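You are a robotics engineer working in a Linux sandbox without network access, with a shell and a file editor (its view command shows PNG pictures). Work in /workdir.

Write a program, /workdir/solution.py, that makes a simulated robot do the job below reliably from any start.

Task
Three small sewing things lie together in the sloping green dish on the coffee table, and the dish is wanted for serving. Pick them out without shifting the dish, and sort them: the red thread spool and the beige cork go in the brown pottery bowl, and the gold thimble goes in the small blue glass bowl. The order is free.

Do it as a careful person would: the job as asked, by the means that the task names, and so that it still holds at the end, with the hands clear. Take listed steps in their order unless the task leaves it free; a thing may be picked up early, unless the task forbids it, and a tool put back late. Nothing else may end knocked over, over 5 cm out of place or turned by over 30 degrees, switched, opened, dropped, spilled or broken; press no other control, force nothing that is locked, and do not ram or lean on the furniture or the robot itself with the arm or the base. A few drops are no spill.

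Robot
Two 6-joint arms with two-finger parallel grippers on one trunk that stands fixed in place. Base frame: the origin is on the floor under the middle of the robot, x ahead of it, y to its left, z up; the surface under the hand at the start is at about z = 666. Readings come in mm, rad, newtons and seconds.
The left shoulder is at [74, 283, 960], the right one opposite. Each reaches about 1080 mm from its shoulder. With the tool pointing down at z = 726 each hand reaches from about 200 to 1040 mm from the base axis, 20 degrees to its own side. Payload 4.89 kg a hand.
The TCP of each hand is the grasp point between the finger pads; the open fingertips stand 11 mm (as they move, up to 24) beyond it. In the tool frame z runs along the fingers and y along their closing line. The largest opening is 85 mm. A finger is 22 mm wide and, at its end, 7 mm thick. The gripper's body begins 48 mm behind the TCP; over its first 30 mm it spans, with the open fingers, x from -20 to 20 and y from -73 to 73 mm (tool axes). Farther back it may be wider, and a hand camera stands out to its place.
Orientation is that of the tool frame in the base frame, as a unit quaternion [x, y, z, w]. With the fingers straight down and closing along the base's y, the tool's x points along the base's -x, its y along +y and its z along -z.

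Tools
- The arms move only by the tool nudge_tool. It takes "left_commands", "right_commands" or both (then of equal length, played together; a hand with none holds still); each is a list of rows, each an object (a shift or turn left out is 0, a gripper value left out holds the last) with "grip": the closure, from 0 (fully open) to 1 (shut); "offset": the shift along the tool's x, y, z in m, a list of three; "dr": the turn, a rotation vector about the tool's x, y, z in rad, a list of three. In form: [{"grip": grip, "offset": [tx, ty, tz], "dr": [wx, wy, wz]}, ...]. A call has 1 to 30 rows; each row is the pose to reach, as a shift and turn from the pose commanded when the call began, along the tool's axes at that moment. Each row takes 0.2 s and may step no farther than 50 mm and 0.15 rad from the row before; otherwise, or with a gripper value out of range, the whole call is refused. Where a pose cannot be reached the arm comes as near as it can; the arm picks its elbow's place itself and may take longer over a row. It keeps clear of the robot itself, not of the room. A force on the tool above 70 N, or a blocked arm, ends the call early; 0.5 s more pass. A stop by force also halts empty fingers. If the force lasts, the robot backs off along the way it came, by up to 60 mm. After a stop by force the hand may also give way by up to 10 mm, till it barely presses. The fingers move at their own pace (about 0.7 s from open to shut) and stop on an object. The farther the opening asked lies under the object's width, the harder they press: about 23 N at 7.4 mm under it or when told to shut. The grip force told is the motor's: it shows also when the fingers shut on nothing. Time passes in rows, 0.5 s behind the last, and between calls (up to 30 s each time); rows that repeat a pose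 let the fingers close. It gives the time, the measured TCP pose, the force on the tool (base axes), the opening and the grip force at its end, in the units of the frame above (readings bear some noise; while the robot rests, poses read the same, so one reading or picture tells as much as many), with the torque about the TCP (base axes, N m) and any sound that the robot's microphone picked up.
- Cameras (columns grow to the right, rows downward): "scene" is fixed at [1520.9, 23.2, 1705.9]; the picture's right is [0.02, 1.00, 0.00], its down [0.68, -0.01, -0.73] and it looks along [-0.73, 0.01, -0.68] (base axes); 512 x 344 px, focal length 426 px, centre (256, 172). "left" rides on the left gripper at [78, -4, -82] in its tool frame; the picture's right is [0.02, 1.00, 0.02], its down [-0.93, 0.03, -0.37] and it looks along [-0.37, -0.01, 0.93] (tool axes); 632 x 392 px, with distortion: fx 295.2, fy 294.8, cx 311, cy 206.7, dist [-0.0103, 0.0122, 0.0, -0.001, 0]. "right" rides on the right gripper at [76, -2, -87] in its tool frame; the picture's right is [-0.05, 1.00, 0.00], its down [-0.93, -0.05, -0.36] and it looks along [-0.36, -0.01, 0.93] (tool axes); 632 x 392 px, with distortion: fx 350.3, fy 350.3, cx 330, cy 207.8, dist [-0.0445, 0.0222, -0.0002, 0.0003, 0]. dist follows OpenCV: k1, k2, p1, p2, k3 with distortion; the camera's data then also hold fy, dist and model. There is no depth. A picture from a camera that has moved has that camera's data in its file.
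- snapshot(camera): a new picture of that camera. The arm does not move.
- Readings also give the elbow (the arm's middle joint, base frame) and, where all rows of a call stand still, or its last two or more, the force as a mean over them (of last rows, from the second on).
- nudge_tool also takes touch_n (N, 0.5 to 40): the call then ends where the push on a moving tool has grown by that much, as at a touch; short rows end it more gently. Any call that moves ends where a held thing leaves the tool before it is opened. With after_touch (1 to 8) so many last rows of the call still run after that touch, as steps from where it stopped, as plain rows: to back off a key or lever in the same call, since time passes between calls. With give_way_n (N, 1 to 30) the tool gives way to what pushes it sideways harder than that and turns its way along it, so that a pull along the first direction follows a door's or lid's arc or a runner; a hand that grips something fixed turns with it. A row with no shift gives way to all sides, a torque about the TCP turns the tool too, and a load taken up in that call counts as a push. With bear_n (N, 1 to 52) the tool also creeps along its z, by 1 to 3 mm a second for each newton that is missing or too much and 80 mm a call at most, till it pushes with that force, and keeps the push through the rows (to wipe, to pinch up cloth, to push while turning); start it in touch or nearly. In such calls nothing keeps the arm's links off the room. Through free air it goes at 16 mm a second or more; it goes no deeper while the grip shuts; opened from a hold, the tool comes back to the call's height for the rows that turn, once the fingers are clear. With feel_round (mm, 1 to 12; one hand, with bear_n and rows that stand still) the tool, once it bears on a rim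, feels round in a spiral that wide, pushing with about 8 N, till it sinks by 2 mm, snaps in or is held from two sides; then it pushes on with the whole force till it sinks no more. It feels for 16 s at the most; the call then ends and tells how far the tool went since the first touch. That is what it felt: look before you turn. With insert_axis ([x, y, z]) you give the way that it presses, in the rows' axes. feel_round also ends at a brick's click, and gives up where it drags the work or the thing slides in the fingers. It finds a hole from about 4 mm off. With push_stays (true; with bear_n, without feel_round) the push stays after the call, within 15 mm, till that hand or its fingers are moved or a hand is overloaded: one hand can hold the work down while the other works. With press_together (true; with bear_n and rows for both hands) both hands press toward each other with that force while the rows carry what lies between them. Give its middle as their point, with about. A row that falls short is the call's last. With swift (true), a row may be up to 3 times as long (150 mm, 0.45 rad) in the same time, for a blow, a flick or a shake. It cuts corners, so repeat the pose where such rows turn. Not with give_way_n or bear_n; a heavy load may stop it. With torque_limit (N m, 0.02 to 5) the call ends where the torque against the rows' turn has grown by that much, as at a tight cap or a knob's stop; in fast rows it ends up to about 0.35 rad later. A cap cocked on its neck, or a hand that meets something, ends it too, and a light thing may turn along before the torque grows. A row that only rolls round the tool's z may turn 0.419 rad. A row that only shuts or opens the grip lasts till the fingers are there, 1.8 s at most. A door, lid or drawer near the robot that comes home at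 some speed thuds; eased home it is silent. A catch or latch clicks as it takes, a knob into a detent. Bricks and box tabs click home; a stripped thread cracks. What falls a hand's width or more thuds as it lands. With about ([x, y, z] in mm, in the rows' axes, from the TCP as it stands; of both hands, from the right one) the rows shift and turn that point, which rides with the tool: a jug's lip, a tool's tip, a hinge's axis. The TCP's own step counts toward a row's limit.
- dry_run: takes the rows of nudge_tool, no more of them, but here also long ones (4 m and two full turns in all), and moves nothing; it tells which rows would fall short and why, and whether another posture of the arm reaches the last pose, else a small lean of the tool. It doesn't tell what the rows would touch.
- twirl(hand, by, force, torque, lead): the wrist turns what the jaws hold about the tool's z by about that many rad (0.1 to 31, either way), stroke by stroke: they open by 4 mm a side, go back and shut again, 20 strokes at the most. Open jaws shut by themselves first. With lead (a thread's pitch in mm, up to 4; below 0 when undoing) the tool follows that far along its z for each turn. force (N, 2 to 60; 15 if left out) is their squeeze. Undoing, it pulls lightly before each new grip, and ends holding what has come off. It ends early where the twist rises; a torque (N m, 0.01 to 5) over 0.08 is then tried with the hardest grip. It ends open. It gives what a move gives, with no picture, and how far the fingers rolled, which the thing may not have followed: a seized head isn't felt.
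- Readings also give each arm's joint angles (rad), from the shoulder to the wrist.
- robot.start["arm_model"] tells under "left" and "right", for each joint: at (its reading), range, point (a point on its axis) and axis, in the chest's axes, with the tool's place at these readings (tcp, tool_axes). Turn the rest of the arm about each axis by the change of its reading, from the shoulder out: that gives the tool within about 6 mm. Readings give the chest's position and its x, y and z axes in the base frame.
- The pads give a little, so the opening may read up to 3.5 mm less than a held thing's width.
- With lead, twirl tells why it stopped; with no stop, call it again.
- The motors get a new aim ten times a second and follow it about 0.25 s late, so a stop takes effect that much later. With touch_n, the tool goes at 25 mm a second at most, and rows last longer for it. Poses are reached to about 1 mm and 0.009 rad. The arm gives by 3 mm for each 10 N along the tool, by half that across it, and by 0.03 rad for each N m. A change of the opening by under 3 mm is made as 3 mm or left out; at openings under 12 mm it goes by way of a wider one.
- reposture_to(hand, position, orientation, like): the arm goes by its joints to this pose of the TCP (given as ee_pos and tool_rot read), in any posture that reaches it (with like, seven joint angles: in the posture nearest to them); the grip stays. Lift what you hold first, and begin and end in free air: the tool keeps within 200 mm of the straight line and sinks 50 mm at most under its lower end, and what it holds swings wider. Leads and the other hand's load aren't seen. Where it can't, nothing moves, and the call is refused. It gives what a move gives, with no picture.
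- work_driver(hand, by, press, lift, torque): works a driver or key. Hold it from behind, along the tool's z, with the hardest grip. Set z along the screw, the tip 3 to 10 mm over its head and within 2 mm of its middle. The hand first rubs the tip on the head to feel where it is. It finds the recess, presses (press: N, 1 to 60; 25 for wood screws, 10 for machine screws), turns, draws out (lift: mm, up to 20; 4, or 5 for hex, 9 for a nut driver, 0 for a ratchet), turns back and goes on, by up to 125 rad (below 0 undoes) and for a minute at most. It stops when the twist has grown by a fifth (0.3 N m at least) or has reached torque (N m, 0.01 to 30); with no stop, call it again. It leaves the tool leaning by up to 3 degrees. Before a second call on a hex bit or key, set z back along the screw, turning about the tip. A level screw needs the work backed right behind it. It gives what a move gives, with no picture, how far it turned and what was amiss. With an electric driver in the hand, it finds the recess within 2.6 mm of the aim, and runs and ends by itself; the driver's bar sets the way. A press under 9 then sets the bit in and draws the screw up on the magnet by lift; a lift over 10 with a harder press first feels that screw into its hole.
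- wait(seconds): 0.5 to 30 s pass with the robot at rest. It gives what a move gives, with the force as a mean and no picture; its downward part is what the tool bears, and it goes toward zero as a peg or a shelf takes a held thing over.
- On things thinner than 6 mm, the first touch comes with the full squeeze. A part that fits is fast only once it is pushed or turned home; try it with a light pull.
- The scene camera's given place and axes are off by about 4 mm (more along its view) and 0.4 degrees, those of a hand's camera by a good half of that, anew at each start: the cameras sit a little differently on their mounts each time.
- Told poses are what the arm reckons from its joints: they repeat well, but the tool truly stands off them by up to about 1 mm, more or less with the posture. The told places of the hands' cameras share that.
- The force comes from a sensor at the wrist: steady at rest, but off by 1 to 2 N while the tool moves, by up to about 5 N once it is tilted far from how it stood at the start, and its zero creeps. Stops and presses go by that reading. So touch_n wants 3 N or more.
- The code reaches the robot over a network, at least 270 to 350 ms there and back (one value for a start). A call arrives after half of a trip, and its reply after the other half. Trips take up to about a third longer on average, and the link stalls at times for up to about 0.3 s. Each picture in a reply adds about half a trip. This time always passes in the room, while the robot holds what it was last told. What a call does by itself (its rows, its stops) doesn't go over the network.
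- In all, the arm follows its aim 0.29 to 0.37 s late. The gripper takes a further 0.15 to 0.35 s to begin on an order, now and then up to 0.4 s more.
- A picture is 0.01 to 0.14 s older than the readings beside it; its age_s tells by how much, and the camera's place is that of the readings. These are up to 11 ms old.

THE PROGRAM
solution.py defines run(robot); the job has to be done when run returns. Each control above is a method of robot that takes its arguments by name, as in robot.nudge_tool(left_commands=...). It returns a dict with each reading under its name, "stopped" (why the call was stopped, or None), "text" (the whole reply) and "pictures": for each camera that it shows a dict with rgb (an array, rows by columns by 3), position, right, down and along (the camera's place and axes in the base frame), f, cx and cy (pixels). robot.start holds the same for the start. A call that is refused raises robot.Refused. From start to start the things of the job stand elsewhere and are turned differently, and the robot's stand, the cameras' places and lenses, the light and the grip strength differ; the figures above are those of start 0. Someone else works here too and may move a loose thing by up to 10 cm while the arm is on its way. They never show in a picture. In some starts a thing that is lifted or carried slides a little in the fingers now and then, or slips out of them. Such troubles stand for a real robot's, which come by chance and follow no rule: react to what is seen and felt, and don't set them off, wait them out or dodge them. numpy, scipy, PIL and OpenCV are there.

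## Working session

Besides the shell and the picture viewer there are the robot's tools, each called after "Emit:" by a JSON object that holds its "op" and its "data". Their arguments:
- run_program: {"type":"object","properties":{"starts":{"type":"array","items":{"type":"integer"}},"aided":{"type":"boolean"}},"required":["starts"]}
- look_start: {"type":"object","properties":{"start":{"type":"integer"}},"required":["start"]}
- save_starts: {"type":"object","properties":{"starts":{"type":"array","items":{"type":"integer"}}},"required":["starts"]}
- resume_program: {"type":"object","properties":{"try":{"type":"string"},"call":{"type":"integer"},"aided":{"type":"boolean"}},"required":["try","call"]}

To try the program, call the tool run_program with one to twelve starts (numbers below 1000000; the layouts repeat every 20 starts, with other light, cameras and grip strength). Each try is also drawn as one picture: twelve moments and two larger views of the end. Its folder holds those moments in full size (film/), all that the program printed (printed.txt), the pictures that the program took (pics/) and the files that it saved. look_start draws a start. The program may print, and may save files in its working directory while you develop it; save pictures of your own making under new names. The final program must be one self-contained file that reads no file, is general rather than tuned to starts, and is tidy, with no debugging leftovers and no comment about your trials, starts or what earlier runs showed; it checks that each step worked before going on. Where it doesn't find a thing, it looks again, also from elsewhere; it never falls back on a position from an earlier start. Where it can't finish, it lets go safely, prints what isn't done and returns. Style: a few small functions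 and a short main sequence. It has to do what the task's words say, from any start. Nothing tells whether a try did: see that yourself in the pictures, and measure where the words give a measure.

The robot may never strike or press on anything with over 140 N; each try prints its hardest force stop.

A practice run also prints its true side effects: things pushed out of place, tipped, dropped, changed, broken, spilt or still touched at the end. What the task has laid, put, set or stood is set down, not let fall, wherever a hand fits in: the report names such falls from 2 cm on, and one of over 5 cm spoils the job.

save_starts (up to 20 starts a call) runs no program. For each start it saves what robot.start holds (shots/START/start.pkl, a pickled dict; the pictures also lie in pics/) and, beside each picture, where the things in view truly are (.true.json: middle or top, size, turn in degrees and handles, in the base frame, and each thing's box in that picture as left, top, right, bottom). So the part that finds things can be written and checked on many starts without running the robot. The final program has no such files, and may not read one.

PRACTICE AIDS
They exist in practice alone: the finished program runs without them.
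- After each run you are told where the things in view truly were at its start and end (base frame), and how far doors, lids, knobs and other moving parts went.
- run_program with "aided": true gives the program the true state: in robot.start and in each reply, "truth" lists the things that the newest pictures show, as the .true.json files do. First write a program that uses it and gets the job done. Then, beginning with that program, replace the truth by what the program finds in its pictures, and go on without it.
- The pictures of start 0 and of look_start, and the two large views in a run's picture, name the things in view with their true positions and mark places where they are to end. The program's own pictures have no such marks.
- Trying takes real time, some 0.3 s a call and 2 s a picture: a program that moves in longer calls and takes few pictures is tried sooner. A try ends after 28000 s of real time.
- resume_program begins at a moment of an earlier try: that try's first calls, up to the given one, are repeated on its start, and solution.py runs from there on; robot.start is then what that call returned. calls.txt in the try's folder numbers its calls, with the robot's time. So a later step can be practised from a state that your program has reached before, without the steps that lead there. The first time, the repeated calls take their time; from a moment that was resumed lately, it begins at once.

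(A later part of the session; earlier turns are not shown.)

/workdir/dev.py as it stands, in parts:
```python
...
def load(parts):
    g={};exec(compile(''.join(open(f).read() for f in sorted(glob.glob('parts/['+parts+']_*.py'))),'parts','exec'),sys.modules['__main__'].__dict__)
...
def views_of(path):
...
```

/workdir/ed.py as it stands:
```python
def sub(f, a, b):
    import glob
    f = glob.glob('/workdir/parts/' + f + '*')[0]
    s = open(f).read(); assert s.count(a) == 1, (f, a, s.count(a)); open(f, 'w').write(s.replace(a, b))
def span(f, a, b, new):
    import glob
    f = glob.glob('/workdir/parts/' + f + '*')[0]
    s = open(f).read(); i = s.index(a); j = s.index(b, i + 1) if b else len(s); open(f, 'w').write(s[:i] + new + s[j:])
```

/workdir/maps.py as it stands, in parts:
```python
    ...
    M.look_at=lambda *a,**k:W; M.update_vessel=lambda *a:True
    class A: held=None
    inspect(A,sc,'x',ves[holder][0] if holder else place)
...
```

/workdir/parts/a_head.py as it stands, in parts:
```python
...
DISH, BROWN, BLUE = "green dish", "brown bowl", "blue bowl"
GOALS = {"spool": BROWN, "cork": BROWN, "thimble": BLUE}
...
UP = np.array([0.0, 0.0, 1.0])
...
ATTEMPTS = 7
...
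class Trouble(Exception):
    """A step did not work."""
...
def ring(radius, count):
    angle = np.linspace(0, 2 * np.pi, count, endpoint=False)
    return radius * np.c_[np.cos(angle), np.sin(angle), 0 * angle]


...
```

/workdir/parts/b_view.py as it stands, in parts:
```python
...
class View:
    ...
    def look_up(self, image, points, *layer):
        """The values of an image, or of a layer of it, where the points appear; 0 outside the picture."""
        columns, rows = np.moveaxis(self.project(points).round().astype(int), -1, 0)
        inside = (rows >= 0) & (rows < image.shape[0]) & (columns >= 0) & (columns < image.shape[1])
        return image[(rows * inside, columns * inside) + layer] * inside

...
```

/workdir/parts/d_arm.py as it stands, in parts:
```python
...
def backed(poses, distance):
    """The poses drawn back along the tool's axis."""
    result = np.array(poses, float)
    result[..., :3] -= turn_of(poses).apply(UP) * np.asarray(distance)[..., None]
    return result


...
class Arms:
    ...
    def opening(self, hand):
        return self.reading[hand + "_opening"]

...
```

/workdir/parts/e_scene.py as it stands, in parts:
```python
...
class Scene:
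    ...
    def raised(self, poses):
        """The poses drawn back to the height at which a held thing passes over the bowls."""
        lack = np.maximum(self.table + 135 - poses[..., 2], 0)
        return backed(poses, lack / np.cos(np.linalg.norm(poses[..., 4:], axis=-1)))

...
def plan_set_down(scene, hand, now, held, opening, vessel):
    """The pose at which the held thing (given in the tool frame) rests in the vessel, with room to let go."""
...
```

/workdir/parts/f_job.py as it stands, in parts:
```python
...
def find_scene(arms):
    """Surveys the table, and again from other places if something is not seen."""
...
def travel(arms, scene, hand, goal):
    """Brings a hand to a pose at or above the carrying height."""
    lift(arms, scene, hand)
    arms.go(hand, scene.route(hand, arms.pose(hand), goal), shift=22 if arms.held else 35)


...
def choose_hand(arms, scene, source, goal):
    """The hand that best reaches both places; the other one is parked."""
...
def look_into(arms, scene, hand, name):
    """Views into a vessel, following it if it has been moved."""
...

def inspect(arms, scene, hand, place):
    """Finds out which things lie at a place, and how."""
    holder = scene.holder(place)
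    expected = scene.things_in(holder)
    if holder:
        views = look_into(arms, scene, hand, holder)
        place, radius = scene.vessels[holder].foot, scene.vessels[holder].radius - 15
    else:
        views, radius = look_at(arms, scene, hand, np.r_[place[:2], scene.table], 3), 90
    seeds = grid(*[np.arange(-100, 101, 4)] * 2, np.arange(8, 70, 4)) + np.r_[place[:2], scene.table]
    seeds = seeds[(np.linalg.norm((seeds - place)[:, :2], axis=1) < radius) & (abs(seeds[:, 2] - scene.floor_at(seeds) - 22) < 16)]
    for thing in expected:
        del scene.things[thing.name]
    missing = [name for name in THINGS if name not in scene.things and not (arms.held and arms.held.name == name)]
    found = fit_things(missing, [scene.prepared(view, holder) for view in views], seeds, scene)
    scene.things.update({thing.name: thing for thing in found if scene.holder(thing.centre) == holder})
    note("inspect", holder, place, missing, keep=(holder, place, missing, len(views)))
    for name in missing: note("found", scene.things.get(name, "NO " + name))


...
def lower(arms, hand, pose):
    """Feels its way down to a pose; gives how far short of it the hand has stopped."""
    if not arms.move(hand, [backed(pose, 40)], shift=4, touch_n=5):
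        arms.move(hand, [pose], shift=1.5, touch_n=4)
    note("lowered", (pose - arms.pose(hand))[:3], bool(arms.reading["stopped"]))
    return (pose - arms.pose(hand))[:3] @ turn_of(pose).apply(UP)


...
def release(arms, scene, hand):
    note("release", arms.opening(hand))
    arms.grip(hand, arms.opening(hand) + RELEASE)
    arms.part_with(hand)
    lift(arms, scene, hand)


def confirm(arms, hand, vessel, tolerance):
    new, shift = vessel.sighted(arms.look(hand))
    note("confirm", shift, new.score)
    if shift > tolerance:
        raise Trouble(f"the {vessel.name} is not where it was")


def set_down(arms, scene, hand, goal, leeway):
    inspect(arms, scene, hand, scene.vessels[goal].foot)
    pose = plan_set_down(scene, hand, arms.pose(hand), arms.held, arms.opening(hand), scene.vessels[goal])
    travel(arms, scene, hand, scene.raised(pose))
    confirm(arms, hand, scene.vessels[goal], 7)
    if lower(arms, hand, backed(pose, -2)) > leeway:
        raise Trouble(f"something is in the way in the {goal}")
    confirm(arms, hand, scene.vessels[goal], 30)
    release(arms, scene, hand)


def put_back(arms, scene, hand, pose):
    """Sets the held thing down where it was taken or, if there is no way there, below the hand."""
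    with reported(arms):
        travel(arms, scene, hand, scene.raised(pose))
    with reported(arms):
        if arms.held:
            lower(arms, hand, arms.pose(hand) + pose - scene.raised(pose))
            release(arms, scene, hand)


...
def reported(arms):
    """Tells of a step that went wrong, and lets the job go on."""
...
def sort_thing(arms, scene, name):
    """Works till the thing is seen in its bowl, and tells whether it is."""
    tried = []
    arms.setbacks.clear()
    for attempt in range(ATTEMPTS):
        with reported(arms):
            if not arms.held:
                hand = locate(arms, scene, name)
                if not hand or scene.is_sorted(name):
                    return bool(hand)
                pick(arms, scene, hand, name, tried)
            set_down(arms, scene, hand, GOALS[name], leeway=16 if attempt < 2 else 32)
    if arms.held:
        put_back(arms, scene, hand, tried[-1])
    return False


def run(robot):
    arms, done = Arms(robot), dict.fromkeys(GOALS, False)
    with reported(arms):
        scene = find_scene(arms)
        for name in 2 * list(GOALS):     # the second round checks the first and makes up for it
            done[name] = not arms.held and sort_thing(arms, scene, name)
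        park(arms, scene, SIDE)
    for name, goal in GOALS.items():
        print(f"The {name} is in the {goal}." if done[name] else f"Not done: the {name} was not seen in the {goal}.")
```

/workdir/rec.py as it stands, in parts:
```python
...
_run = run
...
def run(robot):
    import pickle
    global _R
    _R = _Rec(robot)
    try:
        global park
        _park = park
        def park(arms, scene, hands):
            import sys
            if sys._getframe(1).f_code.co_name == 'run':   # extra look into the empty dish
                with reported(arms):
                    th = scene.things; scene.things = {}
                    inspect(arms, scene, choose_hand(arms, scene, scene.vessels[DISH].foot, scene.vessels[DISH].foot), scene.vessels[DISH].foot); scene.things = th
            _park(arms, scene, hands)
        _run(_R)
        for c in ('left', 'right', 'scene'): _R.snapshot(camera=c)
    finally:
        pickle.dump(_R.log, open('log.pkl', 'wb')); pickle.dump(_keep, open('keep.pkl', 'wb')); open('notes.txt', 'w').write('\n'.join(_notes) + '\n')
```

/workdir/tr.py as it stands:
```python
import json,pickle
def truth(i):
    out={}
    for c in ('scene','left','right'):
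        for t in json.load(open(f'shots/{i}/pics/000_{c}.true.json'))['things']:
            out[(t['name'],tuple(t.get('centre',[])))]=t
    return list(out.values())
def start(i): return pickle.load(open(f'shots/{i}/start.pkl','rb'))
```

View /workdir/pics/o.png

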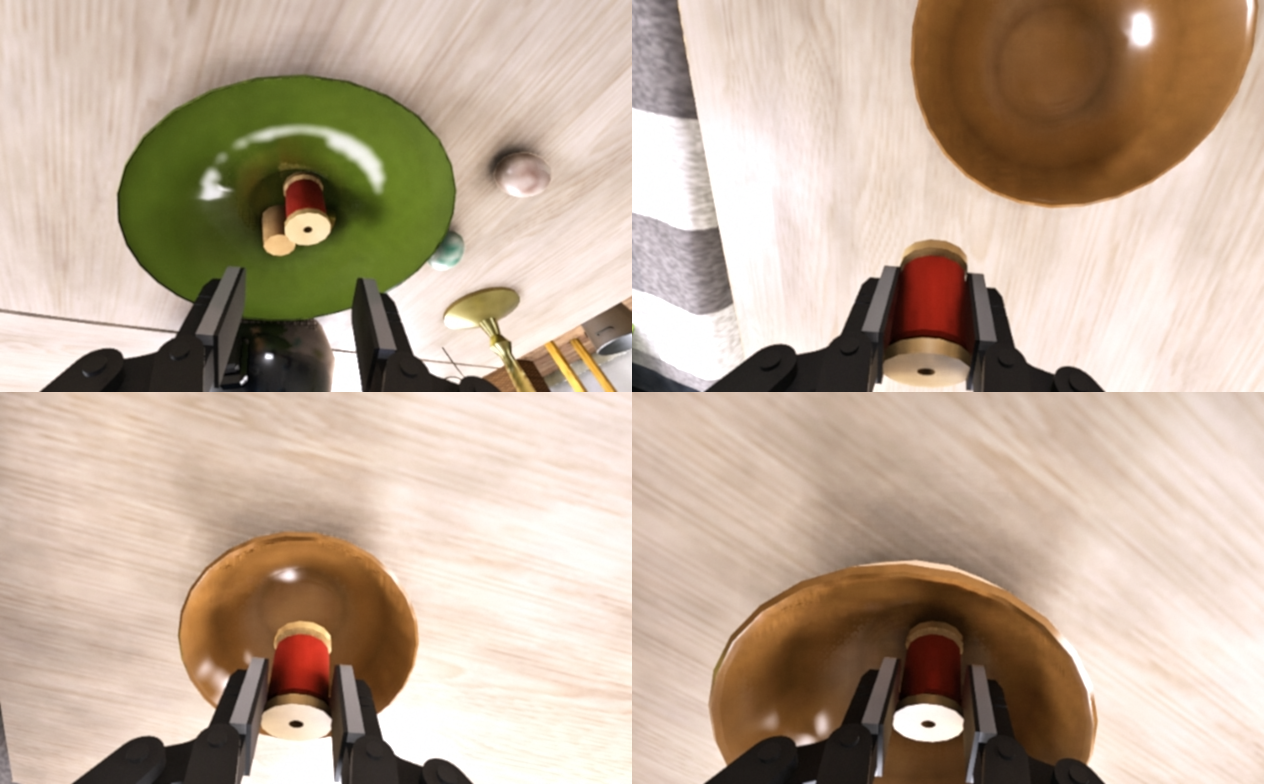

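```bash
cd /workdir && python - <<'EOF'
from ed import *
span('f','def set_down(','def put_back(','''def set_down(arms, scene, hand, goal):
    """Sets the held thing down in a bowl; after a setback, with a new look and more leeway."""
    leeway = min(16 + 8 * sum(arms.setbacks.values()), 32)
    if arms.setbacks:
        inspect(arms, scene, hand, scene.vessels[goal].foot)
    pose = plan_set_down(scene, hand, arms.pose(hand), arms.held, arms.opening(hand), scene.vessels[goal])
    travel(arms, scene, hand, scene.raised(pose))
    confirm(arms, hand, scene.vessels[goal], 0.4 * leeway)
    if lower(arms, hand, backed(pose, -2)) > leeway:
        raise Trouble(f"something is in the way in the {goal}")
    confirm(arms, hand, scene.vessels[goal], 16 + leeway)
    release(arms, scene, hand)


''')
sub('f','''    for attempt in range(ATTEMPTS):''','''    for _ in range(ATTEMPTS):''')
sub('f',''', GOALS[name], leeway=16 if attempt < 2 else 32)''',''', GOALS[name])''')
sub('f','''def inspect(arms''','''def measure_bowls(arms, scene):
    for name in (BLUE, BROWN):
        with reported(arms):
            look_into(arms, scene, choose_hand(arms, scene, scene.vessels[DISH].foot, scene.vessels[name].foot), name)


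def inspect(arms''')
sub('f','''        scene = find_scene(arms)
''','''        scene = find_scene(arms)
        measure_bowls(arms, scene)
''')
EOF
python - <<'EOF'
import pickle,glob,re,numpy as np
for r in sorted(glob.glob('/workdir/runs/01[5-7]_*')):
    N=open(r+'/notes.txt').read();t0=float(re.search(r'scene (\S+)',N)[1])
    K=pickle.load(open(r+'/keep.pkl','rb'));L=pickle.load(open(r+'/log.pkl','rb'));T={}
    for n,k,o in L[::-1]: T.update({t['name']:t for t in o.get('truth',[])})
    d=T['glazed dish'];tt=d['centre'][2]-d['size'][2]/2
    print(r[14:],t0-tt,[float(k[2]['green dish'][0][2]-tt) for k in K if k[1][0]=='green dish'][:5])
EOF
```

```text
015_start10 -3.0 [-1.0, 0.0, -1.0]
015_start12 -2.0 [-1.0, -1.0, -1.0, -1.0]
015_start14 -1.5 [-1.5, -1.5, -1.5, -1.5]
015_start3 -9.0 [0.0, -1.0, -2.0]
015_start5 -1.5 [-0.5, -1.5, -0.5, -1.5, -0.5]
015_start9 0.0 [1.0, 1.0, 0.0]
016_start200 2.5 [1.5, -1.5, 0.5, -0.5, -0.5]
016_start202 -5.0 [-2.0, -2.0, -1.0]
016_start204 -7.5 [-1.5, -1.5, -0.5]
016_start206 0.0 [0.0, -1.0, -1.0]
016_start213 -2.5 [-0.5, -0.5, -0.5]
016_start215 -4.5 [-0.5, -1.5, -1.5]
016_start216 8.0 [2.0, 0.0, -1.0, -1.0, -1.0]
016_start217 -6.0 [-1.0, -1.0, -1.0]
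016_start218 -4.0 [0.0, 1.0, 0.0]
016_start219 -5.5 [-1.5, 0.5, -0.5, 0.5, 0.5]
017_start200 0.5 [0.5, -0.5, -0.5, -0.5]
017_start221 0.5 [-0.5, -1.5, -1.5, -1.5]
017_start223 -4.0 [-1.0, -2.0, -2.0, -1.0, -1.0]
017_start225 0.5 [0.5, 0.5, -1.5, -1.5]
017_start227 -3.5 [-1.5, -1.5, -1.5, -1.5]
017_start237 2.0 [2.0, 1.0, 0.0, 2.0]
```

```bash
cd /workdir && python - <<'EOF'
from ed import *
sub('f','''def measure_bowls(arms, scene):
    for name in (BLUE, BROWN):''','''def measure_vessels(arms, scene):
    """Looks closely at each vessel; at the dish first, as it gives the table's height."""
    for name in (DISH, BLUE, BROWN):''')
sub('f','measure_bowls(arms, scene)','measure_vessels(arms, scene)')
s=open('rec.py').read();i=s.index('        global park');j=s.index('        _run(_R)');open('rec.py','w').write(s[:i]+s[j:])
EOF
cat parts/*.py rec.py > solution.py; python -c "import solution"; rm -rf runs/00[1-8]_*/pics
```

```text
(no output)
```

Emit:
{"op": "run_program", "data": {"starts": [240,241,243,245,247,248,249,250,251,252,254,256], "aided": true}}

```text
start 240: the program ran to its end; ended at 468 s after 182 calls; force stops 0; side effects: none; picture: runs/018_start240/film.png
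truly, at the start (base frame, mm): thread spool middle [747.0, 155.0, 697.0], turned 174.0 degrees; porridge bowl middle [282.0, 216.0, 699.0], turned 104.0 degrees; cork middle [753.0, 190.0, 690.0], turned 176.0 degrees; thimble middle [729.0, 181.0, 683.0], turned 58.0 degrees; tea light bowl middle [904.0, -164.0, 695.0], turned -62.0 degrees; table lamp middle [719.0, 394.0, 893.0], turned 176.0 degrees; candlestick middle [448.0, 296.0, 762.0], turned 172.0 degrees; pebble middle [487.0, 201.0, 680.0], turned -92.0 degrees; glazed dish middle [748.0, 173.0, 690.0], turned 176.0 degrees; pebble middle [594.0, 104.0, 680.0], turned -137.0 degrees
truly, at the end (base frame, mm): thread spool middle [303.0, 206.0, 696.0], turned -177.0 degrees; porridge bowl middle [282.0, 216.0, 699.0], turned 104.0 degrees; cork middle [262.0, 229.0, 691.0], turned 73.0 degrees; thimble middle [901.0, -172.0, 683.0], turned -81.0 degrees; tea light bowl middle [904.0, -164.0, 695.0], turned -62.0 degrees
truly, parts that move: table lamp switch turns from 0 (shut) to 20 (open) degrees: -0 at the start, -0 to -0 on the way, -0 at the end
Trouble: the thimble has slipped out of the fingers
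Trouble: the right hand did not get where it was sent: stopped in row 3 (right hand): the held thing left the tool; the commanded pose is now the measured one
The spool is in the brown bowl.
The cork is in the brown bowl.
The thimble is in the blue bowl.

start 241: the program ran to its end; ended at 350 s after 132 calls; force stops 0; side effects: none; picture: runs/018_start241/film.png
truly, at the start (base frame, mm): thread spool middle [782.0, -153.0, 700.0], turned 90.0 degrees; porridge bowl middle [371.0, -248.0, 702.0], turned 8.0 degrees; cork middle [818.0, -157.0, 693.0], turned 89.0 degrees; thimble middle [800.0, -134.0, 686.0], turned -174.0 degrees; tea light bowl middle [529.0, 222.0, 698.0], turned -138.0 degrees; pebble middle [701.0, 0.0, 684.0], turned 91.0 degrees; candlestick middle [883.0, 159.0, 765.0], turned 76.0 degrees; pebble middle [796.0, 4.0, 684.0], turned -156.0 degrees
truly, at the end (base frame, mm): thread spool middle [380.0, -253.0, 699.0], turned 91.0 degrees; porridge bowl middle [371.0, -248.0, 702.0], turned 8.0 degrees; cork middle [351.0, -235.0, 694.0], turned 66.0 degrees; thimble middle [526.0, 222.0, 686.0], turned 174.0 degrees; tea light bowl middle [529.0, 222.0, 698.0], turned -138.0 degrees
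truly, parts that move: table lamp switch turns from 0 (shut) to 20 (open) degrees: -0 at the start, -0 to -0 on the way, -0 at the end
The spool is in the brown bowl.
The cork is in the brown bowl.
The thimble is in the blue bowl.

start 243: the program ran to its end; ended at 347 s after 134 calls; force stops 0; side effects: none; picture: runs/018_start243/film.png
truly, at the start (base frame, mm): thread spool middle [754.0, -77.0, 637.0], turned 99.0 degrees; porridge bowl middle [601.0, 232.0, 635.0], turned -45.0 degrees; cork middle [778.0, -90.0, 627.0], turned 178.0 degrees; thimble middle [759.0, -63.0, 620.0], turned -157.0 degrees; tea light bowl middle [512.0, 4.0, 631.0], turned 18.0 degrees; pebble middle [667.0, 42.0, 618.0], turned 75.0 degrees; pebble middle [754.0, 156.0, 618.0], turned 175.0 degrees; glazed dish middle [761.0, -82.0, 628.0], turned 94.0 degrees; table lamp switch middle [874.0, -80.0, 670.0], turned to -0.0 degrees (shut 0.0, open 20.0); candlestick middle [818.0, 220.0, 689.0], turned 112.0 degrees
truly, at the end (base frame, mm): thread spool middle [609.0, 245.0, 625.0], turned 109.0 degrees; porridge bowl middle [602.0, 233.0, 635.0], turned -43.0 degrees; cork middle [606.0, 213.0, 629.0], turned -24.0 degrees; thimble middle [515.0, 9.0, 620.0], turned -10.0 degrees; tea light bowl middle [512.0, 4.0, 631.0], turned 18.0 degrees
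truly, parts that move: table lamp switch turns from 0 (shut) to 20 (open) degrees: -0 at the start, -0 to -0 on the way, -0 at the end
The spool is in the brown bowl.
The cork is in the brown bowl.
The thimble is in the blue bowl.

start 245: the program ran to its end; ended at 344 s after 128 calls; force stops 0; side effects: none; picture: runs/018_start245/film.png
truly, at the start (base frame, mm): thread spool middle [821.0, 190.0, 703.0], turned 176.0 degrees; porridge bowl middle [878.0, -211.0, 705.0], turned 97.0 degrees; cork middle [819.0, 228.0, 695.0], turned -169.0 degrees; thimble middle [800.0, 213.0, 690.0], turned -122.0 degrees; tea light bowl middle [627.0, -68.0, 701.0], turned 85.0 degrees; candlestick middle [527.0, 328.0, 771.0], turned 167.0 degrees; table lamp middle [795.0, 429.0, 900.0], turned 176.0 degrees; table lamp switch middle [838.0, 332.0, 744.0], turned to -0.0 degrees (shut 0.0, open 20.0); pebble middle [590.0, 217.0, 686.0], turned -95.0 degrees; reading glasses middle [508.0, 516.0, 690.0], turned -98.0 degrees; pebble middle [635.0, 132.0, 686.0], turned -130.0 degrees; glazed dish middle [822.0, 208.0, 696.0], turned 176.0 degrees
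truly, at the end (base frame, mm): thread spool middle [891.0, -201.0, 694.0], turned -159.0 degrees; porridge bowl middle [878.0, -211.0, 705.0], turned 97.0 degrees; cork middle [856.0, -223.0, 699.0], turned 150.0 degrees; thimble middle [633.0, -68.0, 690.0], turned -96.0 degrees; tea light bowl middle [627.0, -68.0, 701.0], turned 85.0 degrees
truly, parts that move: table lamp switch turns from 0 (shut) to 20 (open) degrees: -0 at the start, -0 to -0 on the way, -0 at the end
Trouble: the thimble has slipped out of the fingers
The spool is in the brown bowl.
The cork is in the brown bowl.
The thimble is in the blue bowl.

start 247: the program ran to its end; ended at 338 s after 131 calls; force stops 0; side effects: none; picture: runs/018_start247/film.png
truly, at the start (base frame, mm): thread spool middle [743.0, -114.0, 628.0], turned 98.0 degrees; porridge bowl middle [482.0, -135.0, 626.0], turned 134.0 degrees; cork middle [777.0, -118.0, 618.0], turned 85.0 degrees; thimble middle [769.0, -96.0, 613.0], turned 154.0 degrees; tea light bowl middle [451.0, 128.0, 623.0], turned -41.0 degrees; glazed dish middle [760.0, -110.0, 619.0], turned 94.0 degrees; pebble middle [776.0, 118.0, 609.0], turned -153.0 degrees; candlestick middle [845.0, 168.0, 681.0], turned 117.0 degrees; pebble middle [716.0, 22.0, 609.0], turned 98.0 degrees; table lamp switch middle [871.0, -109.0, 661.0], turned to -0.0 degrees (shut 0.0, open 20.0)
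truly, at the end (base frame, mm): thread spool middle [501.0, -137.0, 622.0], turned 91.0 degrees; porridge bowl middle [482.0, -135.0, 626.0], turned 134.0 degrees; cork middle [459.0, -135.0, 621.0], turned 122.0 degrees; thimble middle [449.0, 122.0, 613.0], turned 157.0 degrees; tea light bowl middle [451.0, 128.0, 623.0], turned -41.0 degrees
truly, parts that move: table lamp switch turns from 0 (shut) to 20 (open) degrees: -0 at the start, -0 to -0 on the way, -0 at the end
The spool is in the brown bowl.
The cork is in the brown bowl.
The thimble is in the blue bowl.

start 248: the program ran to its end; ended at 343 s after 131 calls; force stops 0; side effects: none; picture: runs/018_start248/film.png
truly, at the start (base frame, mm): thread spool middle [761.0, -139.0, 663.0], turned 90.0 degrees; porridge bowl middle [375.0, -187.0, 664.0], turned 25.0 degrees; cork middle [793.0, -153.0, 656.0], turned 104.0 degrees; thimble middle [789.0, -127.0, 650.0], turned -60.0 degrees; tea light bowl middle [550.0, 117.0, 660.0], turned -151.0 degrees; pebble middle [739.0, 89.0, 647.0], turned 176.0 degrees; pebble middle [732.0, 27.0, 647.0], turned 72.0 degrees; candlestick middle [898.0, 211.0, 726.0], turned 136.0 degrees; glazed dish middle [778.0, -139.0, 657.0], turned 90.0 degrees; table lamp switch middle [898.0, -145.0, 702.0], turned to -0.0 degrees (shut 0.0, open 20.0)
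truly, at the end (base frame, mm): thread spool middle [381.0, -188.0, 662.0], turned 86.0 degrees; porridge bowl middle [374.0, -186.0, 664.0], turned 25.0 degrees; cork middle [351.0, -175.0, 659.0], turned 116.0 degrees; thimble middle [549.0, 117.0, 649.0], turned -71.0 degrees; tea light bowl middle [550.0, 117.0, 660.0], turned -151.0 degrees
truly, parts that move: table lamp switch turns from 0 (shut) to 20 (open) degrees: -0 at the start, -0 to -0 on the way, -0 at the end
The spool is in the brown bowl.
The cork is in the brown bowl.
The thimble is in the blue bowl.

start 249: the program ran to its end; ended at 371 s after 152 calls; force stops 0; side effects: none; picture: runs/018_start249/film.png
truly, at the start (base frame, mm): thread spool middle [778.0, -108.0, 684.0], turned 94.0 degrees; porridge bowl middle [397.0, -182.0, 686.0], turned 131.0 degrees; cork middle [812.0, -107.0, 677.0], turned 96.0 degrees; thimble middle [797.0, -90.0, 671.0], turned 177.0 degrees; tea light bowl middle [577.0, 155.0, 682.0], turned -155.0 degrees; pebble middle [722.0, 119.0, 667.0], turned 158.0 degrees; pebble middle [779.0, 60.0, 667.0], turned 71.0 degrees; candlestick middle [869.0, 261.0, 746.0], turned 58.0 degrees
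truly, at the end (base frame, mm): thread spool middle [400.0, -187.0, 683.0], turned 94.0 degrees; porridge bowl middle [396.0, -182.0, 686.0], turned 130.0 degrees; cork middle [386.0, -157.0, 680.0], turned 43.0 degrees; thimble middle [576.0, 156.0, 671.0], turned -89.0 degrees; tea light bowl middle [577.0, 155.0, 682.0], turned -155.0 degrees
truly, parts that move: table lamp switch turns from 0 (shut) to 20 (open) degrees: -0 at the start, -0 to -0 on the way, -0 at the end
Trouble: the thimble has slipped out of the fingers
The spool is in the brown bowl.
The cork is in the brown bowl.
The thimble is in the blue bowl.

start 250: the program ran to its end; ended at 399 s after 149 calls; force stops 0; side effects: none; picture: runs/018_start250/film.png
truly, at the start (base frame, mm): thread spool middle [783.0, -129.0, 632.0], turned 88.0 degrees; porridge bowl middle [648.0, 302.0, 630.0], turned -4.0 degrees; cork middle [807.0, -143.0, 622.0], turned 48.0 degrees; thimble middle [795.0, -122.0, 616.0], turned -165.0 degrees; tea light bowl middle [548.0, -317.0, 627.0], turned -144.0 degrees; pebble middle [777.0, 81.0, 613.0], turned -148.0 degrees; pebble middle [725.0, -7.0, 613.0], turned 115.0 degrees; candlestick middle [867.0, 138.0, 687.0], turned 57.0 degrees; glazed dish middle [790.0, -134.0, 623.0], turned 88.0 degrees; table lamp switch middle [902.0, -144.0, 665.0], turned to -0.0 degrees (shut 0.0, open 20.0)
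truly, at the end (base frame, mm): thread spool middle [645.0, 292.0, 620.0], turned 20.0 degrees; porridge bowl middle [650.0, 303.0, 630.0], turned -3.0 degrees; cork middle [665.0, 314.0, 618.0], turned -70.0 degrees; thimble middle [554.0, -319.0, 616.0], turned 138.0 degrees; tea light bowl middle [548.0, -317.0, 627.0], turned -144.0 degrees
truly, parts that move: table lamp switch turns from 0 (shut) to 20 (open) degrees: -0 at the start, -0 to -0 on the way, -0 at the end
Trouble: the thimble has slipped out of the fingers
Trouble: the thimble has slipped out of the fingers
The spool is in the brown bowl.
The cork is in the brown bowl.
The thimble is in the blue bowl.

start 251: the program ran to its end; ended at 332 s after 131 calls; force stops 0; side effects: none; picture: runs/018_start251/film.png
truly, at the start (base frame, mm): thread spool middle [767.0, -97.0, 674.0], turned 91.0 degrees; porridge bowl middle [473.0, 193.0, 677.0], turned -24.0 degrees; cork middle [800.0, -107.0, 667.0], turned 125.0 degrees; thimble middle [797.0, -82.0, 662.0], turned -30.0 degrees; tea light bowl middle [395.0, -15.0, 673.0], turned -112.0 degrees; candlestick middle [844.0, 278.0, 739.0], turned 121.0 degrees; glazed dish middle [785.0, -94.0, 668.0], turned 94.0 degrees; pebble middle [731.0, 63.0, 658.0], turned 124.0 degrees; pebble middle [676.0, 14.0, 658.0], turned 66.0 degrees
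truly, at the end (base frame, mm): thread spool middle [483.0, 189.0, 673.0], turned 96.0 degrees; porridge bowl middle [473.0, 193.0, 677.0], turned -24.0 degrees; cork middle [452.0, 192.0, 663.0], turned 73.0 degrees; thimble middle [391.0, -21.0, 662.0], turned -35.0 degrees; tea light bowl middle [395.0, -15.0, 673.0], turned -112.0 degrees
truly, parts that move: table lamp switch turns from 0 (shut) to 20 (open) degrees: -0 at the start, -0 to -0 on the way, -0 at the end
The spool is in the brown bowl.
The cork is in the brown bowl.
The thimble is in the blue bowl.

start 252: the program ran to its end; ended at 343 s after 131 calls; force stops 0; side effects: none; picture: runs/018_start252/film.png
truly, at the start (base frame, mm): thread spool middle [484.0, -152.0, 672.0], turned -2.0 degrees; porridge bowl middle [498.0, 186.0, 673.0], turned 180.0 degrees; cork middle [470.0, -183.0, 665.0], turned -59.0 degrees; thimble middle [503.0, -173.0, 658.0], turned 95.0 degrees; tea light bowl middle [706.0, 52.0, 669.0], turned -170.0 degrees; table lamp middle [520.0, -384.0, 864.0], turned -1.0 degrees; candlestick middle [767.0, -269.0, 734.0], turned 43.0 degrees; pebble middle [716.0, -156.0, 655.0], turned 110.0 degrees; pebble middle [619.0, -107.0, 655.0], turned -11.0 degrees; glazed dish middle [484.0, -169.0, 666.0], turned -1.0 degrees
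truly, at the end (base frame, mm): thread spool middle [514.0, 199.0, 670.0], turned 14.0 degrees; porridge bowl middle [498.0, 186.0, 673.0], turned 180.0 degrees; cork middle [499.0, 174.0, 663.0], turned -62.0 degrees; thimble middle [703.0, 57.0, 657.0], turned 76.0 degrees; tea light bowl middle [706.0, 52.0, 669.0], turned -170.0 degrees
truly, parts that move: table lamp switch turns from 0 (shut) to 20 (open) degrees: -0 at the start, -0 to -0 on the way, -0 at the end
The spool is in the brown bowl.
The cork is in the brown bowl.
The thimble is in the blue bowl.

start 254: the program ran to its end; ended at 527 s after 230 calls; force stops 0; side effects: none; picture: runs/018_start254/film.png
truly, at the start (base frame, mm): thread spool middle [732.0, -249.0, 671.0], turned 82.0 degrees; porridge bowl middle [451.0, -296.0, 673.0], turned -95.0 degrees; cork middle [762.0, -264.0, 664.0], turned -6.0 degrees; thimble middle [757.0, -232.0, 658.0], turned -177.0 degrees; tea light bowl middle [556.0, 247.0, 669.0], turned -130.0 degrees; candlestick middle [858.0, 53.0, 731.0], turned 29.0 degrees; glazed dish middle [749.0, -249.0, 665.0], turned 84.0 degrees; pebble middle [672.0, -86.0, 655.0], turned 131.0 degrees; pebble middle [738.0, -105.0, 655.0], turned 171.0 degrees; table lamp switch middle [869.0, -267.0, 710.0], turned to -0.0 degrees (shut 0.0, open 20.0)
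truly, at the end (base frame, mm): thread spool middle [463.0, -298.0, 670.0], turned 80.0 degrees; porridge bowl middle [451.0, -296.0, 673.0], turned -95.0 degrees; cork middle [431.0, -284.0, 667.0], turned 7.0 degrees; thimble middle [547.0, 240.0, 658.0], turned 158.0 degrees; tea light bowl middle [556.0, 247.0, 669.0], turned -130.0 degrees
truly, parts that move: table lamp switch turns from 0 (shut) to 20 (open) degrees: -0 at the start, -0 to -0 on the way, -0 at the end
Trouble: something is in the way in the brown bowl
Trouble: something is in the way in the brown bowl
Trouble: something is in the way in the brown bowl
Trouble: something is in the way in the brown bowl
Trouble: something is in the way in the brown bowl
The spool is in the brown bowl.
The cork is in the brown bowl.
The thimble is in the blue bowl.

start 256: the program ran to its end; ended at 325 s after 131 calls; force stops 0; side effects: none; picture: runs/018_start256/film.png
truly, at the start (base frame, mm): thread spool middle [758.0, -200.0, 643.0], turned 84.0 degrees; porridge bowl middle [415.0, -160.0, 641.0], turned 2.0 degrees; cork middle [787.0, -209.0, 634.0], turned 86.0 degrees; thimble middle [807.0, -205.0, 639.0], turned 87.0 degrees; tea light bowl middle [621.0, 25.0, 638.0], turned -75.0 degrees; pebble middle [718.0, -36.0, 625.0], turned 74.0 degrees; pebble middle [788.0, 7.0, 625.0], turned -171.0 degrees; candlestick middle [907.0, 136.0, 698.0], turned 116.0 degrees; glazed dish middle [774.0, -199.0, 634.0], turned 86.0 degrees
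truly, at the end (base frame, mm): thread spool middle [425.0, -153.0, 632.0], turned 65.0 degrees; porridge bowl middle [415.0, -161.0, 641.0], turned 1.0 degrees; cork middle [404.0, -174.0, 630.0], turned 154.0 degrees; thimble middle [621.0, 25.0, 631.0], turned 99.0 degrees; tea light bowl middle [621.0, 25.0, 638.0], turned -75.0 degrees
truly, parts that move: table lamp switch turns from 0 (shut) to 20 (open) degrees: -0 at the start, -0 to -0 on the way, -0 at the end
The spool is in the brown bowl.
The cork is in the brown bowl.
The thimble is in the blue bowl.
```

```bash
cd /workdir; python rep.py runs/018_start2{54,40,45,49,50} | sed 's/; the commanded pose is now the measured one//;s/stopped stopped//' | cut -c1-360; python rep.py runs/018_start2{41,43,47,48,51,52,56} | grep -e == -e 'thimble lean' -e MISS| cut -c1-200
```

```text
== runs/018_start254 231 glazed dish 0mm 0deg@222
   38:gr s0.40/3 c0.72/2 t0.74/1 | 59:br MISSED-spool | 82:gr c0.81/2 t0.97/1 | 88:gr c0.81/1 t0.94/1 | 94:br MISSED-spool | 99:bl | 106:gr c0.80/2 t0.85/1 | 125:br MISSED-spool | 136:br MISSED-spool | 147:br MISSED-spool | 158:br MISSED-spool | 169:br MISSED-spool | 183:br s0.42/1 c0.48/7 | 190:gr t0.99/1 | 210:bl t0.53/2 | 216:br s0.41/1 c0.49/7 | 222:br s
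   38 r spool lean17 gdafrsa 8. 9. 0. 5.9 3.1 3.1 29.2 grip 28.3/28.9 > lean0 fall 0. free 20. c1.5 touch-4.2 c0.9 rel 28.3
   ![76] stray [ 735. -290. 652.] 0.1
   ![82] stray [ 825. -195. 652.] 0.0
   ![82] stray [815. 25. 652.] 0.0
   106 r cork lean29 gdafrsa 8. 9. 0. 2.5 3.9 0.1 22.3 grip 25.2/27.1 > lean0 fall 0. free 20. c1.9 touch-36.0
   ![118] TROUBLE something is in the way in the brown bowl > lean0 fall 0. free 20. c1.6 touch-36.4
   ![129] TROUBLE something is in the way in the brown bowl > lean0 fall 0. free 20. c1.5 touch-36.2
   ![140] TROUBLE something is in the way in the brown bowl > lean0 fall 0. free 20. c1.6 touch-36.5
   ![151] TROUBLE something is in the way in the brown bowl > lean0 fall 0. free 20. c0.9 touch-36.4
   ![162] TROUBLE something is in the way in the brown bowl > lean0 fall 0. free 20. c1.6 touch-17.2 c1.6 rel 22.9
   190 r thimble lean24 gdafrsa 8. 6.5 5. 0.8 20. 1.2 17.7 grip 20.4/20.1 > lean0 fall 0.7 free 20. c2.4 touch-2.4 c5.0 rel 20.4
== runs/018_start240 183 glazed dish 1mm 0deg@178
   39:gr s0.50/1 c0.55/1 t0.72/0 | 60:br s0.45/1 | 67:gr c0.79/1 t0.65/1 | 88:br s0.41/2 c0.30/4 | 94:gr t0.70/0 | 126:No | 132:No | 138:gr t0.75/0 | 150:bl | 161:bl t0.51/1 | 167:br s0.44/1 c0.28/5 | 173:br s0.46/2 c0.30/7 | 178:bl t0.51/1
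   39 r spool lean17 gdafrsa 8. 9. 0. 5.4 3.5 0.2 39.6 grip 29.7/30.1 > lean0 fall 0. free 20. c2.4 touch-3.6 c3.5 rel 29.7
   67 r cork lean26 gdafrsa 5. 9. 5. 2.8 3.8 0.1 36.5 grip 26.9/27.8 > lean0 fall 0. free 8.9 c0.7 touch-2.1 c1.5 rel 26.3
   94 r thimble lean16 gdafrsa 8. 1.5 0. 0.8 20. 2.9 20.3 grip 15.7/19.3
   ![101]  in row 3 right hand: the held thing left the tool 0.0 [0.7 -1.8 2.1]
   ![101] TROUBLE the thimble has slipped out of the fingers
   ![102]  in row 3 right hand: the held thing left the tool 0.0 [0.0 -1.3 0.2]
   ![102] TROUBLE the right hand did not get where it was sent: stopped in row 3 right hand: the held thing left the tool
   ![120] stray [ 625. -650. 676.] 0.9
   ![126] stray [ 550. -635. 676.] 0.5
   ![132] stray [830. 415. 676.] 0.0
   138 r thimble lean18 gdafrsa 8. 0. 5. 0.6 20. 102.2 35.9 grip 24.1/24.0 > lean6 fall 0.5 free 20. c0.0 c4.0 rel 24.1
== runs/018_start245 129 glazed dish 0mm 0deg@124
   38:gr s0.47/1 c0.61/2 t0.51/2 | 59:br s0.63/2 | 65:gr c0.71/3 t0.62/2 | 86:br s0.68/2 c0.48/9 | 92:gr t0.71/1 | 108:bl t0.46/2 | 114:br s0.65/1 c0.47/4 | 120:br s0.64/1 c0.49/1 | 124:bl t0.48/1
   38 r spool lean35 gdafrsa 8. 6.5 0. 5.1 4.6 3.5 60. grip 28.9/30.0 > lean0 fall 0. free 20. c1.4 touch-3.3 c1.4 rel 28.9
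   65 r cork lean23 gdafrsa 8. 6.5 5. 4.5 5.5 6.5 -99. grip 25.3/27.8 > lean6 fall 0. free 8.2 c3.2 touch-4.5 c3.2 rel 25.3
   92 r thimble lean23 gdafrsa 8. 0. 5. 1.0 20. 104.2 45.3 grip 22.8/24.0 > lean0 fall 1.1 free 20. c2.3
   ![103]  in row 14 right hand: the held thing left the tool 0.0 [0.2 0.0 0.2]
   ![103] TROUBLE the thimble has slipped out of the fingers
== runs/018_start249 153 glazed dish 0mm 0deg@147; porridge bowl 1mm -1deg@152
   39:gr s0.55/2 c0.79/1 t0.62/1 | 60:br s0.41/1 | 66:gr c0.77/2 t0.61/2 | 87:br s0.44/1 c0.61/3 | 93:gr t0.78/2 | 108:No t0.32/1 | 120:bl | 131:bl t0.77/3 | 137:br s0.33/2 c0.67/3 | 143:br s0.34/1 c0.60/2 | 147:bl t0.73/2
   39 r spool lean18 gdafrsa 8. 9. 0. 4.7 3.8 2.8 53.0 grip 28.5/29.8 > lean0 fall 0. free 20. c1.0 touch-13.0 c1.0 rel 28.5
   66 r cork lean24 gdafrsa 5. 9. 5. 4.8 3.6 2.1 32.0 grip 26.4/27.2 > lean0 fall 5.0 free 4.5 c0.3 touch-1.5 c2.2 rel 26.1
   93 r thimble lean24 gdafrsa 5. 4.5 5. 2.3 20. 3.6 35.4 grip 19.5/19.8 > lean0 fall 1.5 free 20.
   ![102]  in row 12 right hand: the held thing left the tool 0.0 [-0.1 0.1 0.0]
   ![102] TROUBLE the thimble has slipped out of the fingers
   108 r thimble lean0 gdafrsa 8. 6.5 0. 2.3 20. 2.4 60. grip 19.5/18.9 > lean0 fall 4.8 free 20. c0.4 c2.8 rel 19.2
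== runs/018_start250 150 glazed dish 1mm 0deg@145; porridge bowl 2mm 1deg@149
   38:gr s0.72/3 c0.65/3 MISSED-thimble | 60:br s0.64/1 | 67:gr c0.79/2 t0.41/1 | 90:br s0.65/1 c0.52/2 | 96:gr t0.44/2 | 111:gr t0.43/1 | 127:bl t0.38/2 | 134:br s0.65/1 c0.51/3 | 140:br s0.64/0 c0.59/2 | 145:bl t0.38/2
   38 r spool lean36 gdafrsa 5. 4.5 0. 5.4 2.8 0.2 60. grip 26.9/27.0 > lean0 fall 0.1 free 20. c0.7 c0.7 rel 26.9
   67 r cork lean26 gdafrsa 8. 9. 5. 1.2 5.4 10.1 29.2 grip 23.5/25.1 > lean11 fall 5.5 free 4.2 c0.7 touch-7.6 c5.6 rel 22.1
   96 l thimble lean42 gdafrsa 8. 1.5 -5. 1.1 20. 2.6 25.8 grip 16.1/17.5
   ![104]  in row 9 left hand: the held thing left the tool 0.0 [-2.2 0.0 -3.4]
   ![104] TROUBLE the thimble has slipped out of the fingers
   111 l thimble lean17 gdafrsa 5. 1.5 5. 0.8 20. 111.9 26.0 grip 24.7/21.4
   ![122]  in row 8 left hand: the held thing left the tool 0.0 [0.9 0.9 0.1]
   ![122] TROUBLE the thimble has slipped out of the fingers
== runs/018_start241 133 glazed dish 0mm 0deg@124
   92 r thimble lean29 gdafrsa 8. 4.5 5. 1.7 20. 9.1 27.4 grip 17.2/19.7 > lean0 fall 0. free 20. c3.1 touch-4.3 c5.1 rel 17.2
== runs/018_start243 135 glazed dish 0mm 0deg@129; porridge bowl 1mm 2deg@134
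   94 l thimble lean42 gdafrsa 5. 0. -5. 0.8 20. 8.7 18.9 grip 16.4/17.2 > lean0 fall 0.1 free 20. c1.4 touch-2.1 c5.0 rel 16.4
== runs/018_start247 132 glazed dish 0mm 0deg@127
   92 r thimble lean26 gdafrsa 8. 4.5 5. 0.8 20. 1.5 23.5 grip 18.4/18.6 > lean0 fall 0.2 free 20. c2.2 touch-1.5 c4.2 rel 18.4
== runs/018_start248 132 glazed dish 0mm 0deg@127; porridge bowl 1mm 0deg@131
   92 r thimble lean29 gdafrsa 8. 4.5 5. 2.3 20. 1.2 35.1 grip 18.9/20.1 > lean0 fall 1.5 free 20. c1.2 touch-1.6 c2.9 rel 18.9
== runs/018_start251 132 glazed dish 0mm 0deg@127
   92 r thimble lean26 gdafrsa 8. 6.5 5. 1.2 20. 3.4 32.0 grip 20.3/20.3 > lean0 fall 2.0 free 20. c1.8 touch-1.9 c3.5 rel 20.3
== runs/018_start252 132 glazed dish 0mm -1deg@127
   92 l thimble lean29 gdafrsa 8. 4.5 5. 1.3 20. 0.1 17.7 grip 18.0/19.0 > lean6 fall 1.2 free 20. c4.3 c6.0 rel 18.0
== runs/018_start256 132 glazed dish 1mm 1deg@127; porridge bowl 1mm -1deg@131
   92 r thimble lean29 gdafrsa 8. 6.5 0. 1.0 20. 0. 27.2 grip 17.5/18.1 > lean0 fall 1.3 free 20. c0.3 c2.2 rel 17.5
```

```bash
cd /workdir && sed -i "s/^rows=\[\]$/rows=[];PLAINLY_SEEN=float(__import__('os').environ.get('TH',0.18))/" maps.py && sed -i "s/    class A: held=None/    class A: held=None\n    sc.things={n:Thing(**t) for n,t in th.items() if n not in missing}\n    for n in THINGS:\n        if n not in missing and n not in th: A.held=Thing(n,*[0]*5)/" maps.py && TH=-1 python maps.py 018_start254:59:spool 018_start254:94:spool 018_start254:125:spool 018_start249:137:spool 018_start240:167:cork 018_start245:86:cork
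```

```text
018_start254:59:spool {'cork': np.float64(0.72), 'thimble': np.float64(0.74), 'spool': np.float64(0.07)} [0.0, 0.0, 0.0]
018_start254:94:spool {'cork': np.float64(0.81), 'thimble': np.float64(0.94), 'spool': np.float64(0.12)} [0.0, 0.0, 0.0]
018_start254:125:spool {'thimble': np.float64(0.85), 'spool': np.float64(0.13)} [0.0, -0.18, 0.0]
018_start249:137:spool {'thimble': np.float64(0.77), 'spool': np.float64(0.33), 'cork': np.float64(0.67)} [0.0, 0.0, 0.0]
018_start240:167:cork {'thimble': np.float64(0.51), 'spool': np.float64(0.44), 'cork': np.float64(0.28)} [0.0, -0.17, 0.0]
018_start245:86:cork {'thimble': np.float64(0.62), 'spool': np.float64(0.68), 'cork': np.float64(0.48)} [0.0, -0.26, 0.0]
```

View /workdir/pics/o.png

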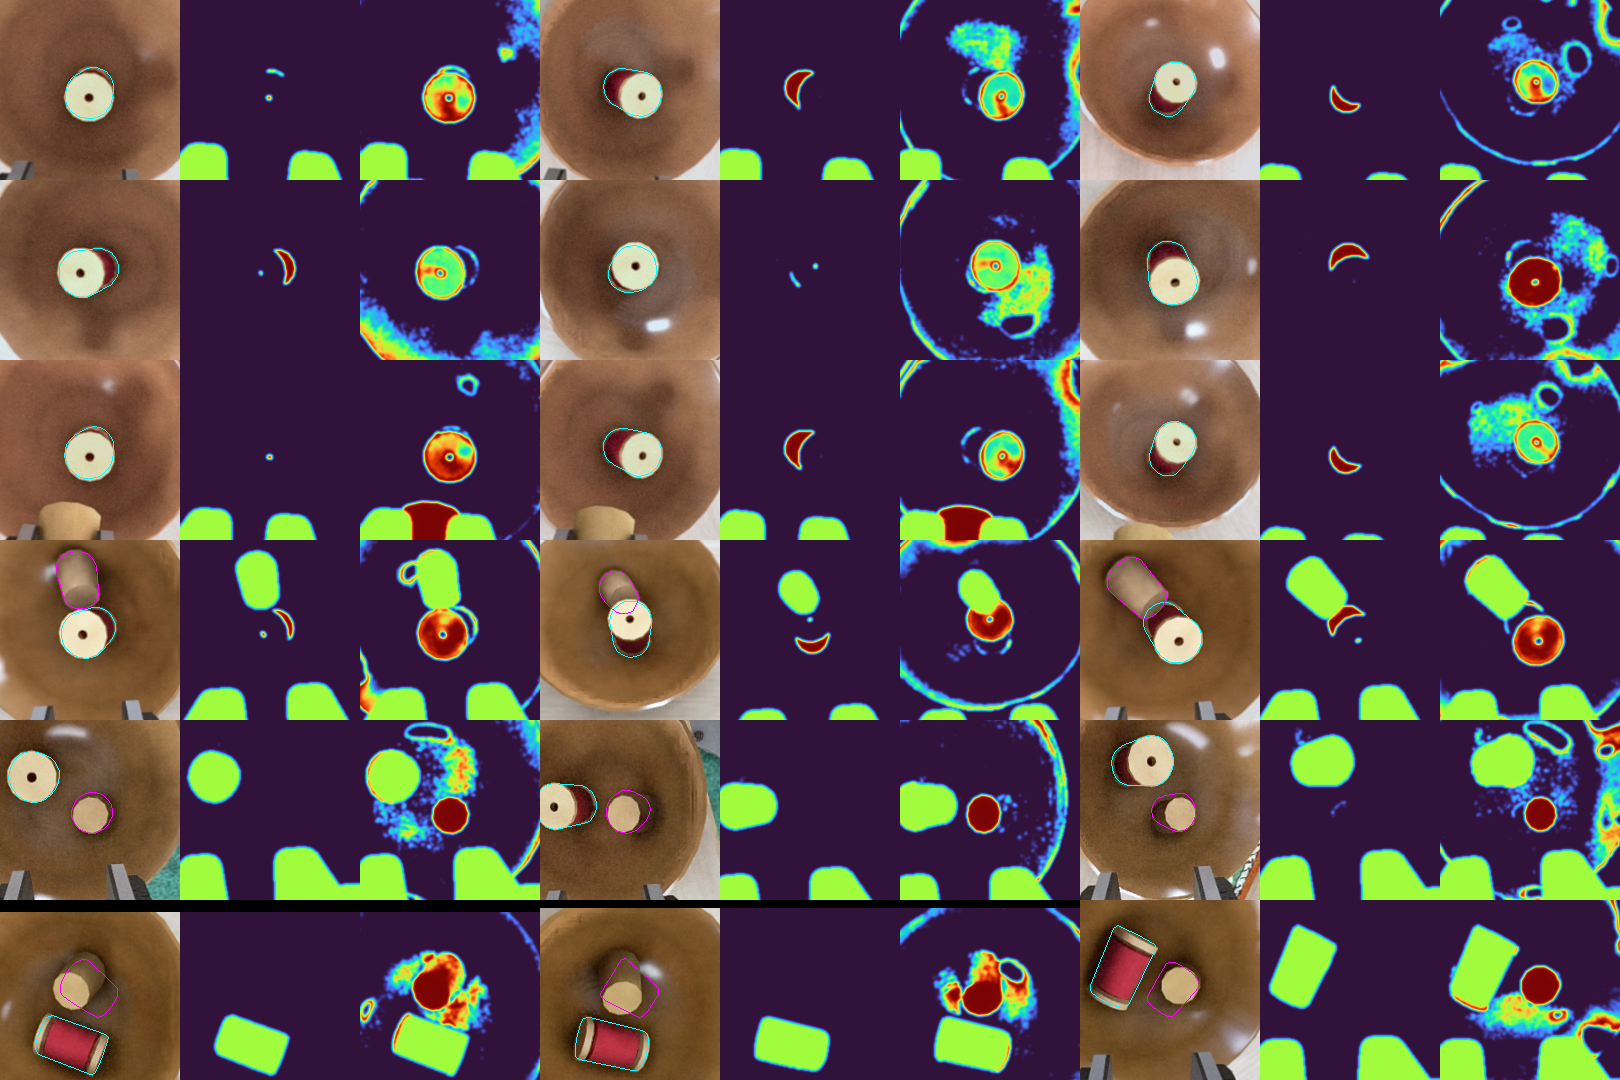

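```bash
cd /workdir && cat > h3.py <<'EOF'
from dev import *
def note(*a,**k): pass
load('abcdef')
from multiprocessing import Pool
cv2.setNumThreads(1)
def one(r):
    L,V=views_of(r);K=pickle.load(open(r+'/keep.pkl','rb'));A=[]
    for j,(holder,place,missing,nv),ves,th in K:
        if holder!=BROWN: continue
        for v in [v for v in V if v.call<=j][-nv:]:
            t=v.truth.get('thread spool')
            if not t or np.linalg.norm((t['centre']-place)[:2])>50 or not 24<t['centre'][2]-place[2]<34: continue
            p=t['centre']+19*UP+ring(7,12)
            A.append([np.median(v.look_up(m,p)) for m in (v.redness,v.yellowness,v.rgb.min(2))])
    A=np.array([a for a in A if a[0]<.5])
    return '%s %d %s %s'%(r[5:],len(A),A.min(0).round(2),A.max(0).round(2)) if len(A) else ''
with Pool(2) as p:
    for s in p.imap(one,sys.argv[1:]):
        if s: print(s)
EOF
python h3.py runs/01[5-8]_*
```

```text
015_start10 10 [0.04 0.24 0.66] [0.06 0.34 0.77]
015_start5 12 [0.01 0.2  0.73] [0.05 0.24 0.82]
016_start200 4 [0.14 0.31 0.54] [0.16 0.33 0.6 ]
016_start202 10 [0.06 0.26 0.62] [0.09 0.3  0.72]
016_start215 10 [0.09 0.24 0.67] [0.11 0.27 0.76]
017_start221 18 [0.05 0.26 0.66] [0.08 0.33 0.75]
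017_start237 18 [0.07 0.3  0.63] [0.13 0.35 0.77]
018_start240 12 [0.09 0.24 0.65] [0.13 0.3  0.79]
018_start241 12 [0.05 0.27 0.59] [0.07 0.34 0.68]
018_start248 12 [0.07 0.39 0.58] [0.12 0.45 0.68]
018_start249 12 [0.06 0.21 0.78] [0.09 0.26 0.88]
018_start251 12 [0.07 0.26 0.66] [0.1  0.33 0.79]
018_start252 12 [0.04 0.23 0.73] [0.05 0.28 0.81]
018_start254 30 [-0.06  0.17  0.76] [0.09 0.26 0.85]
```

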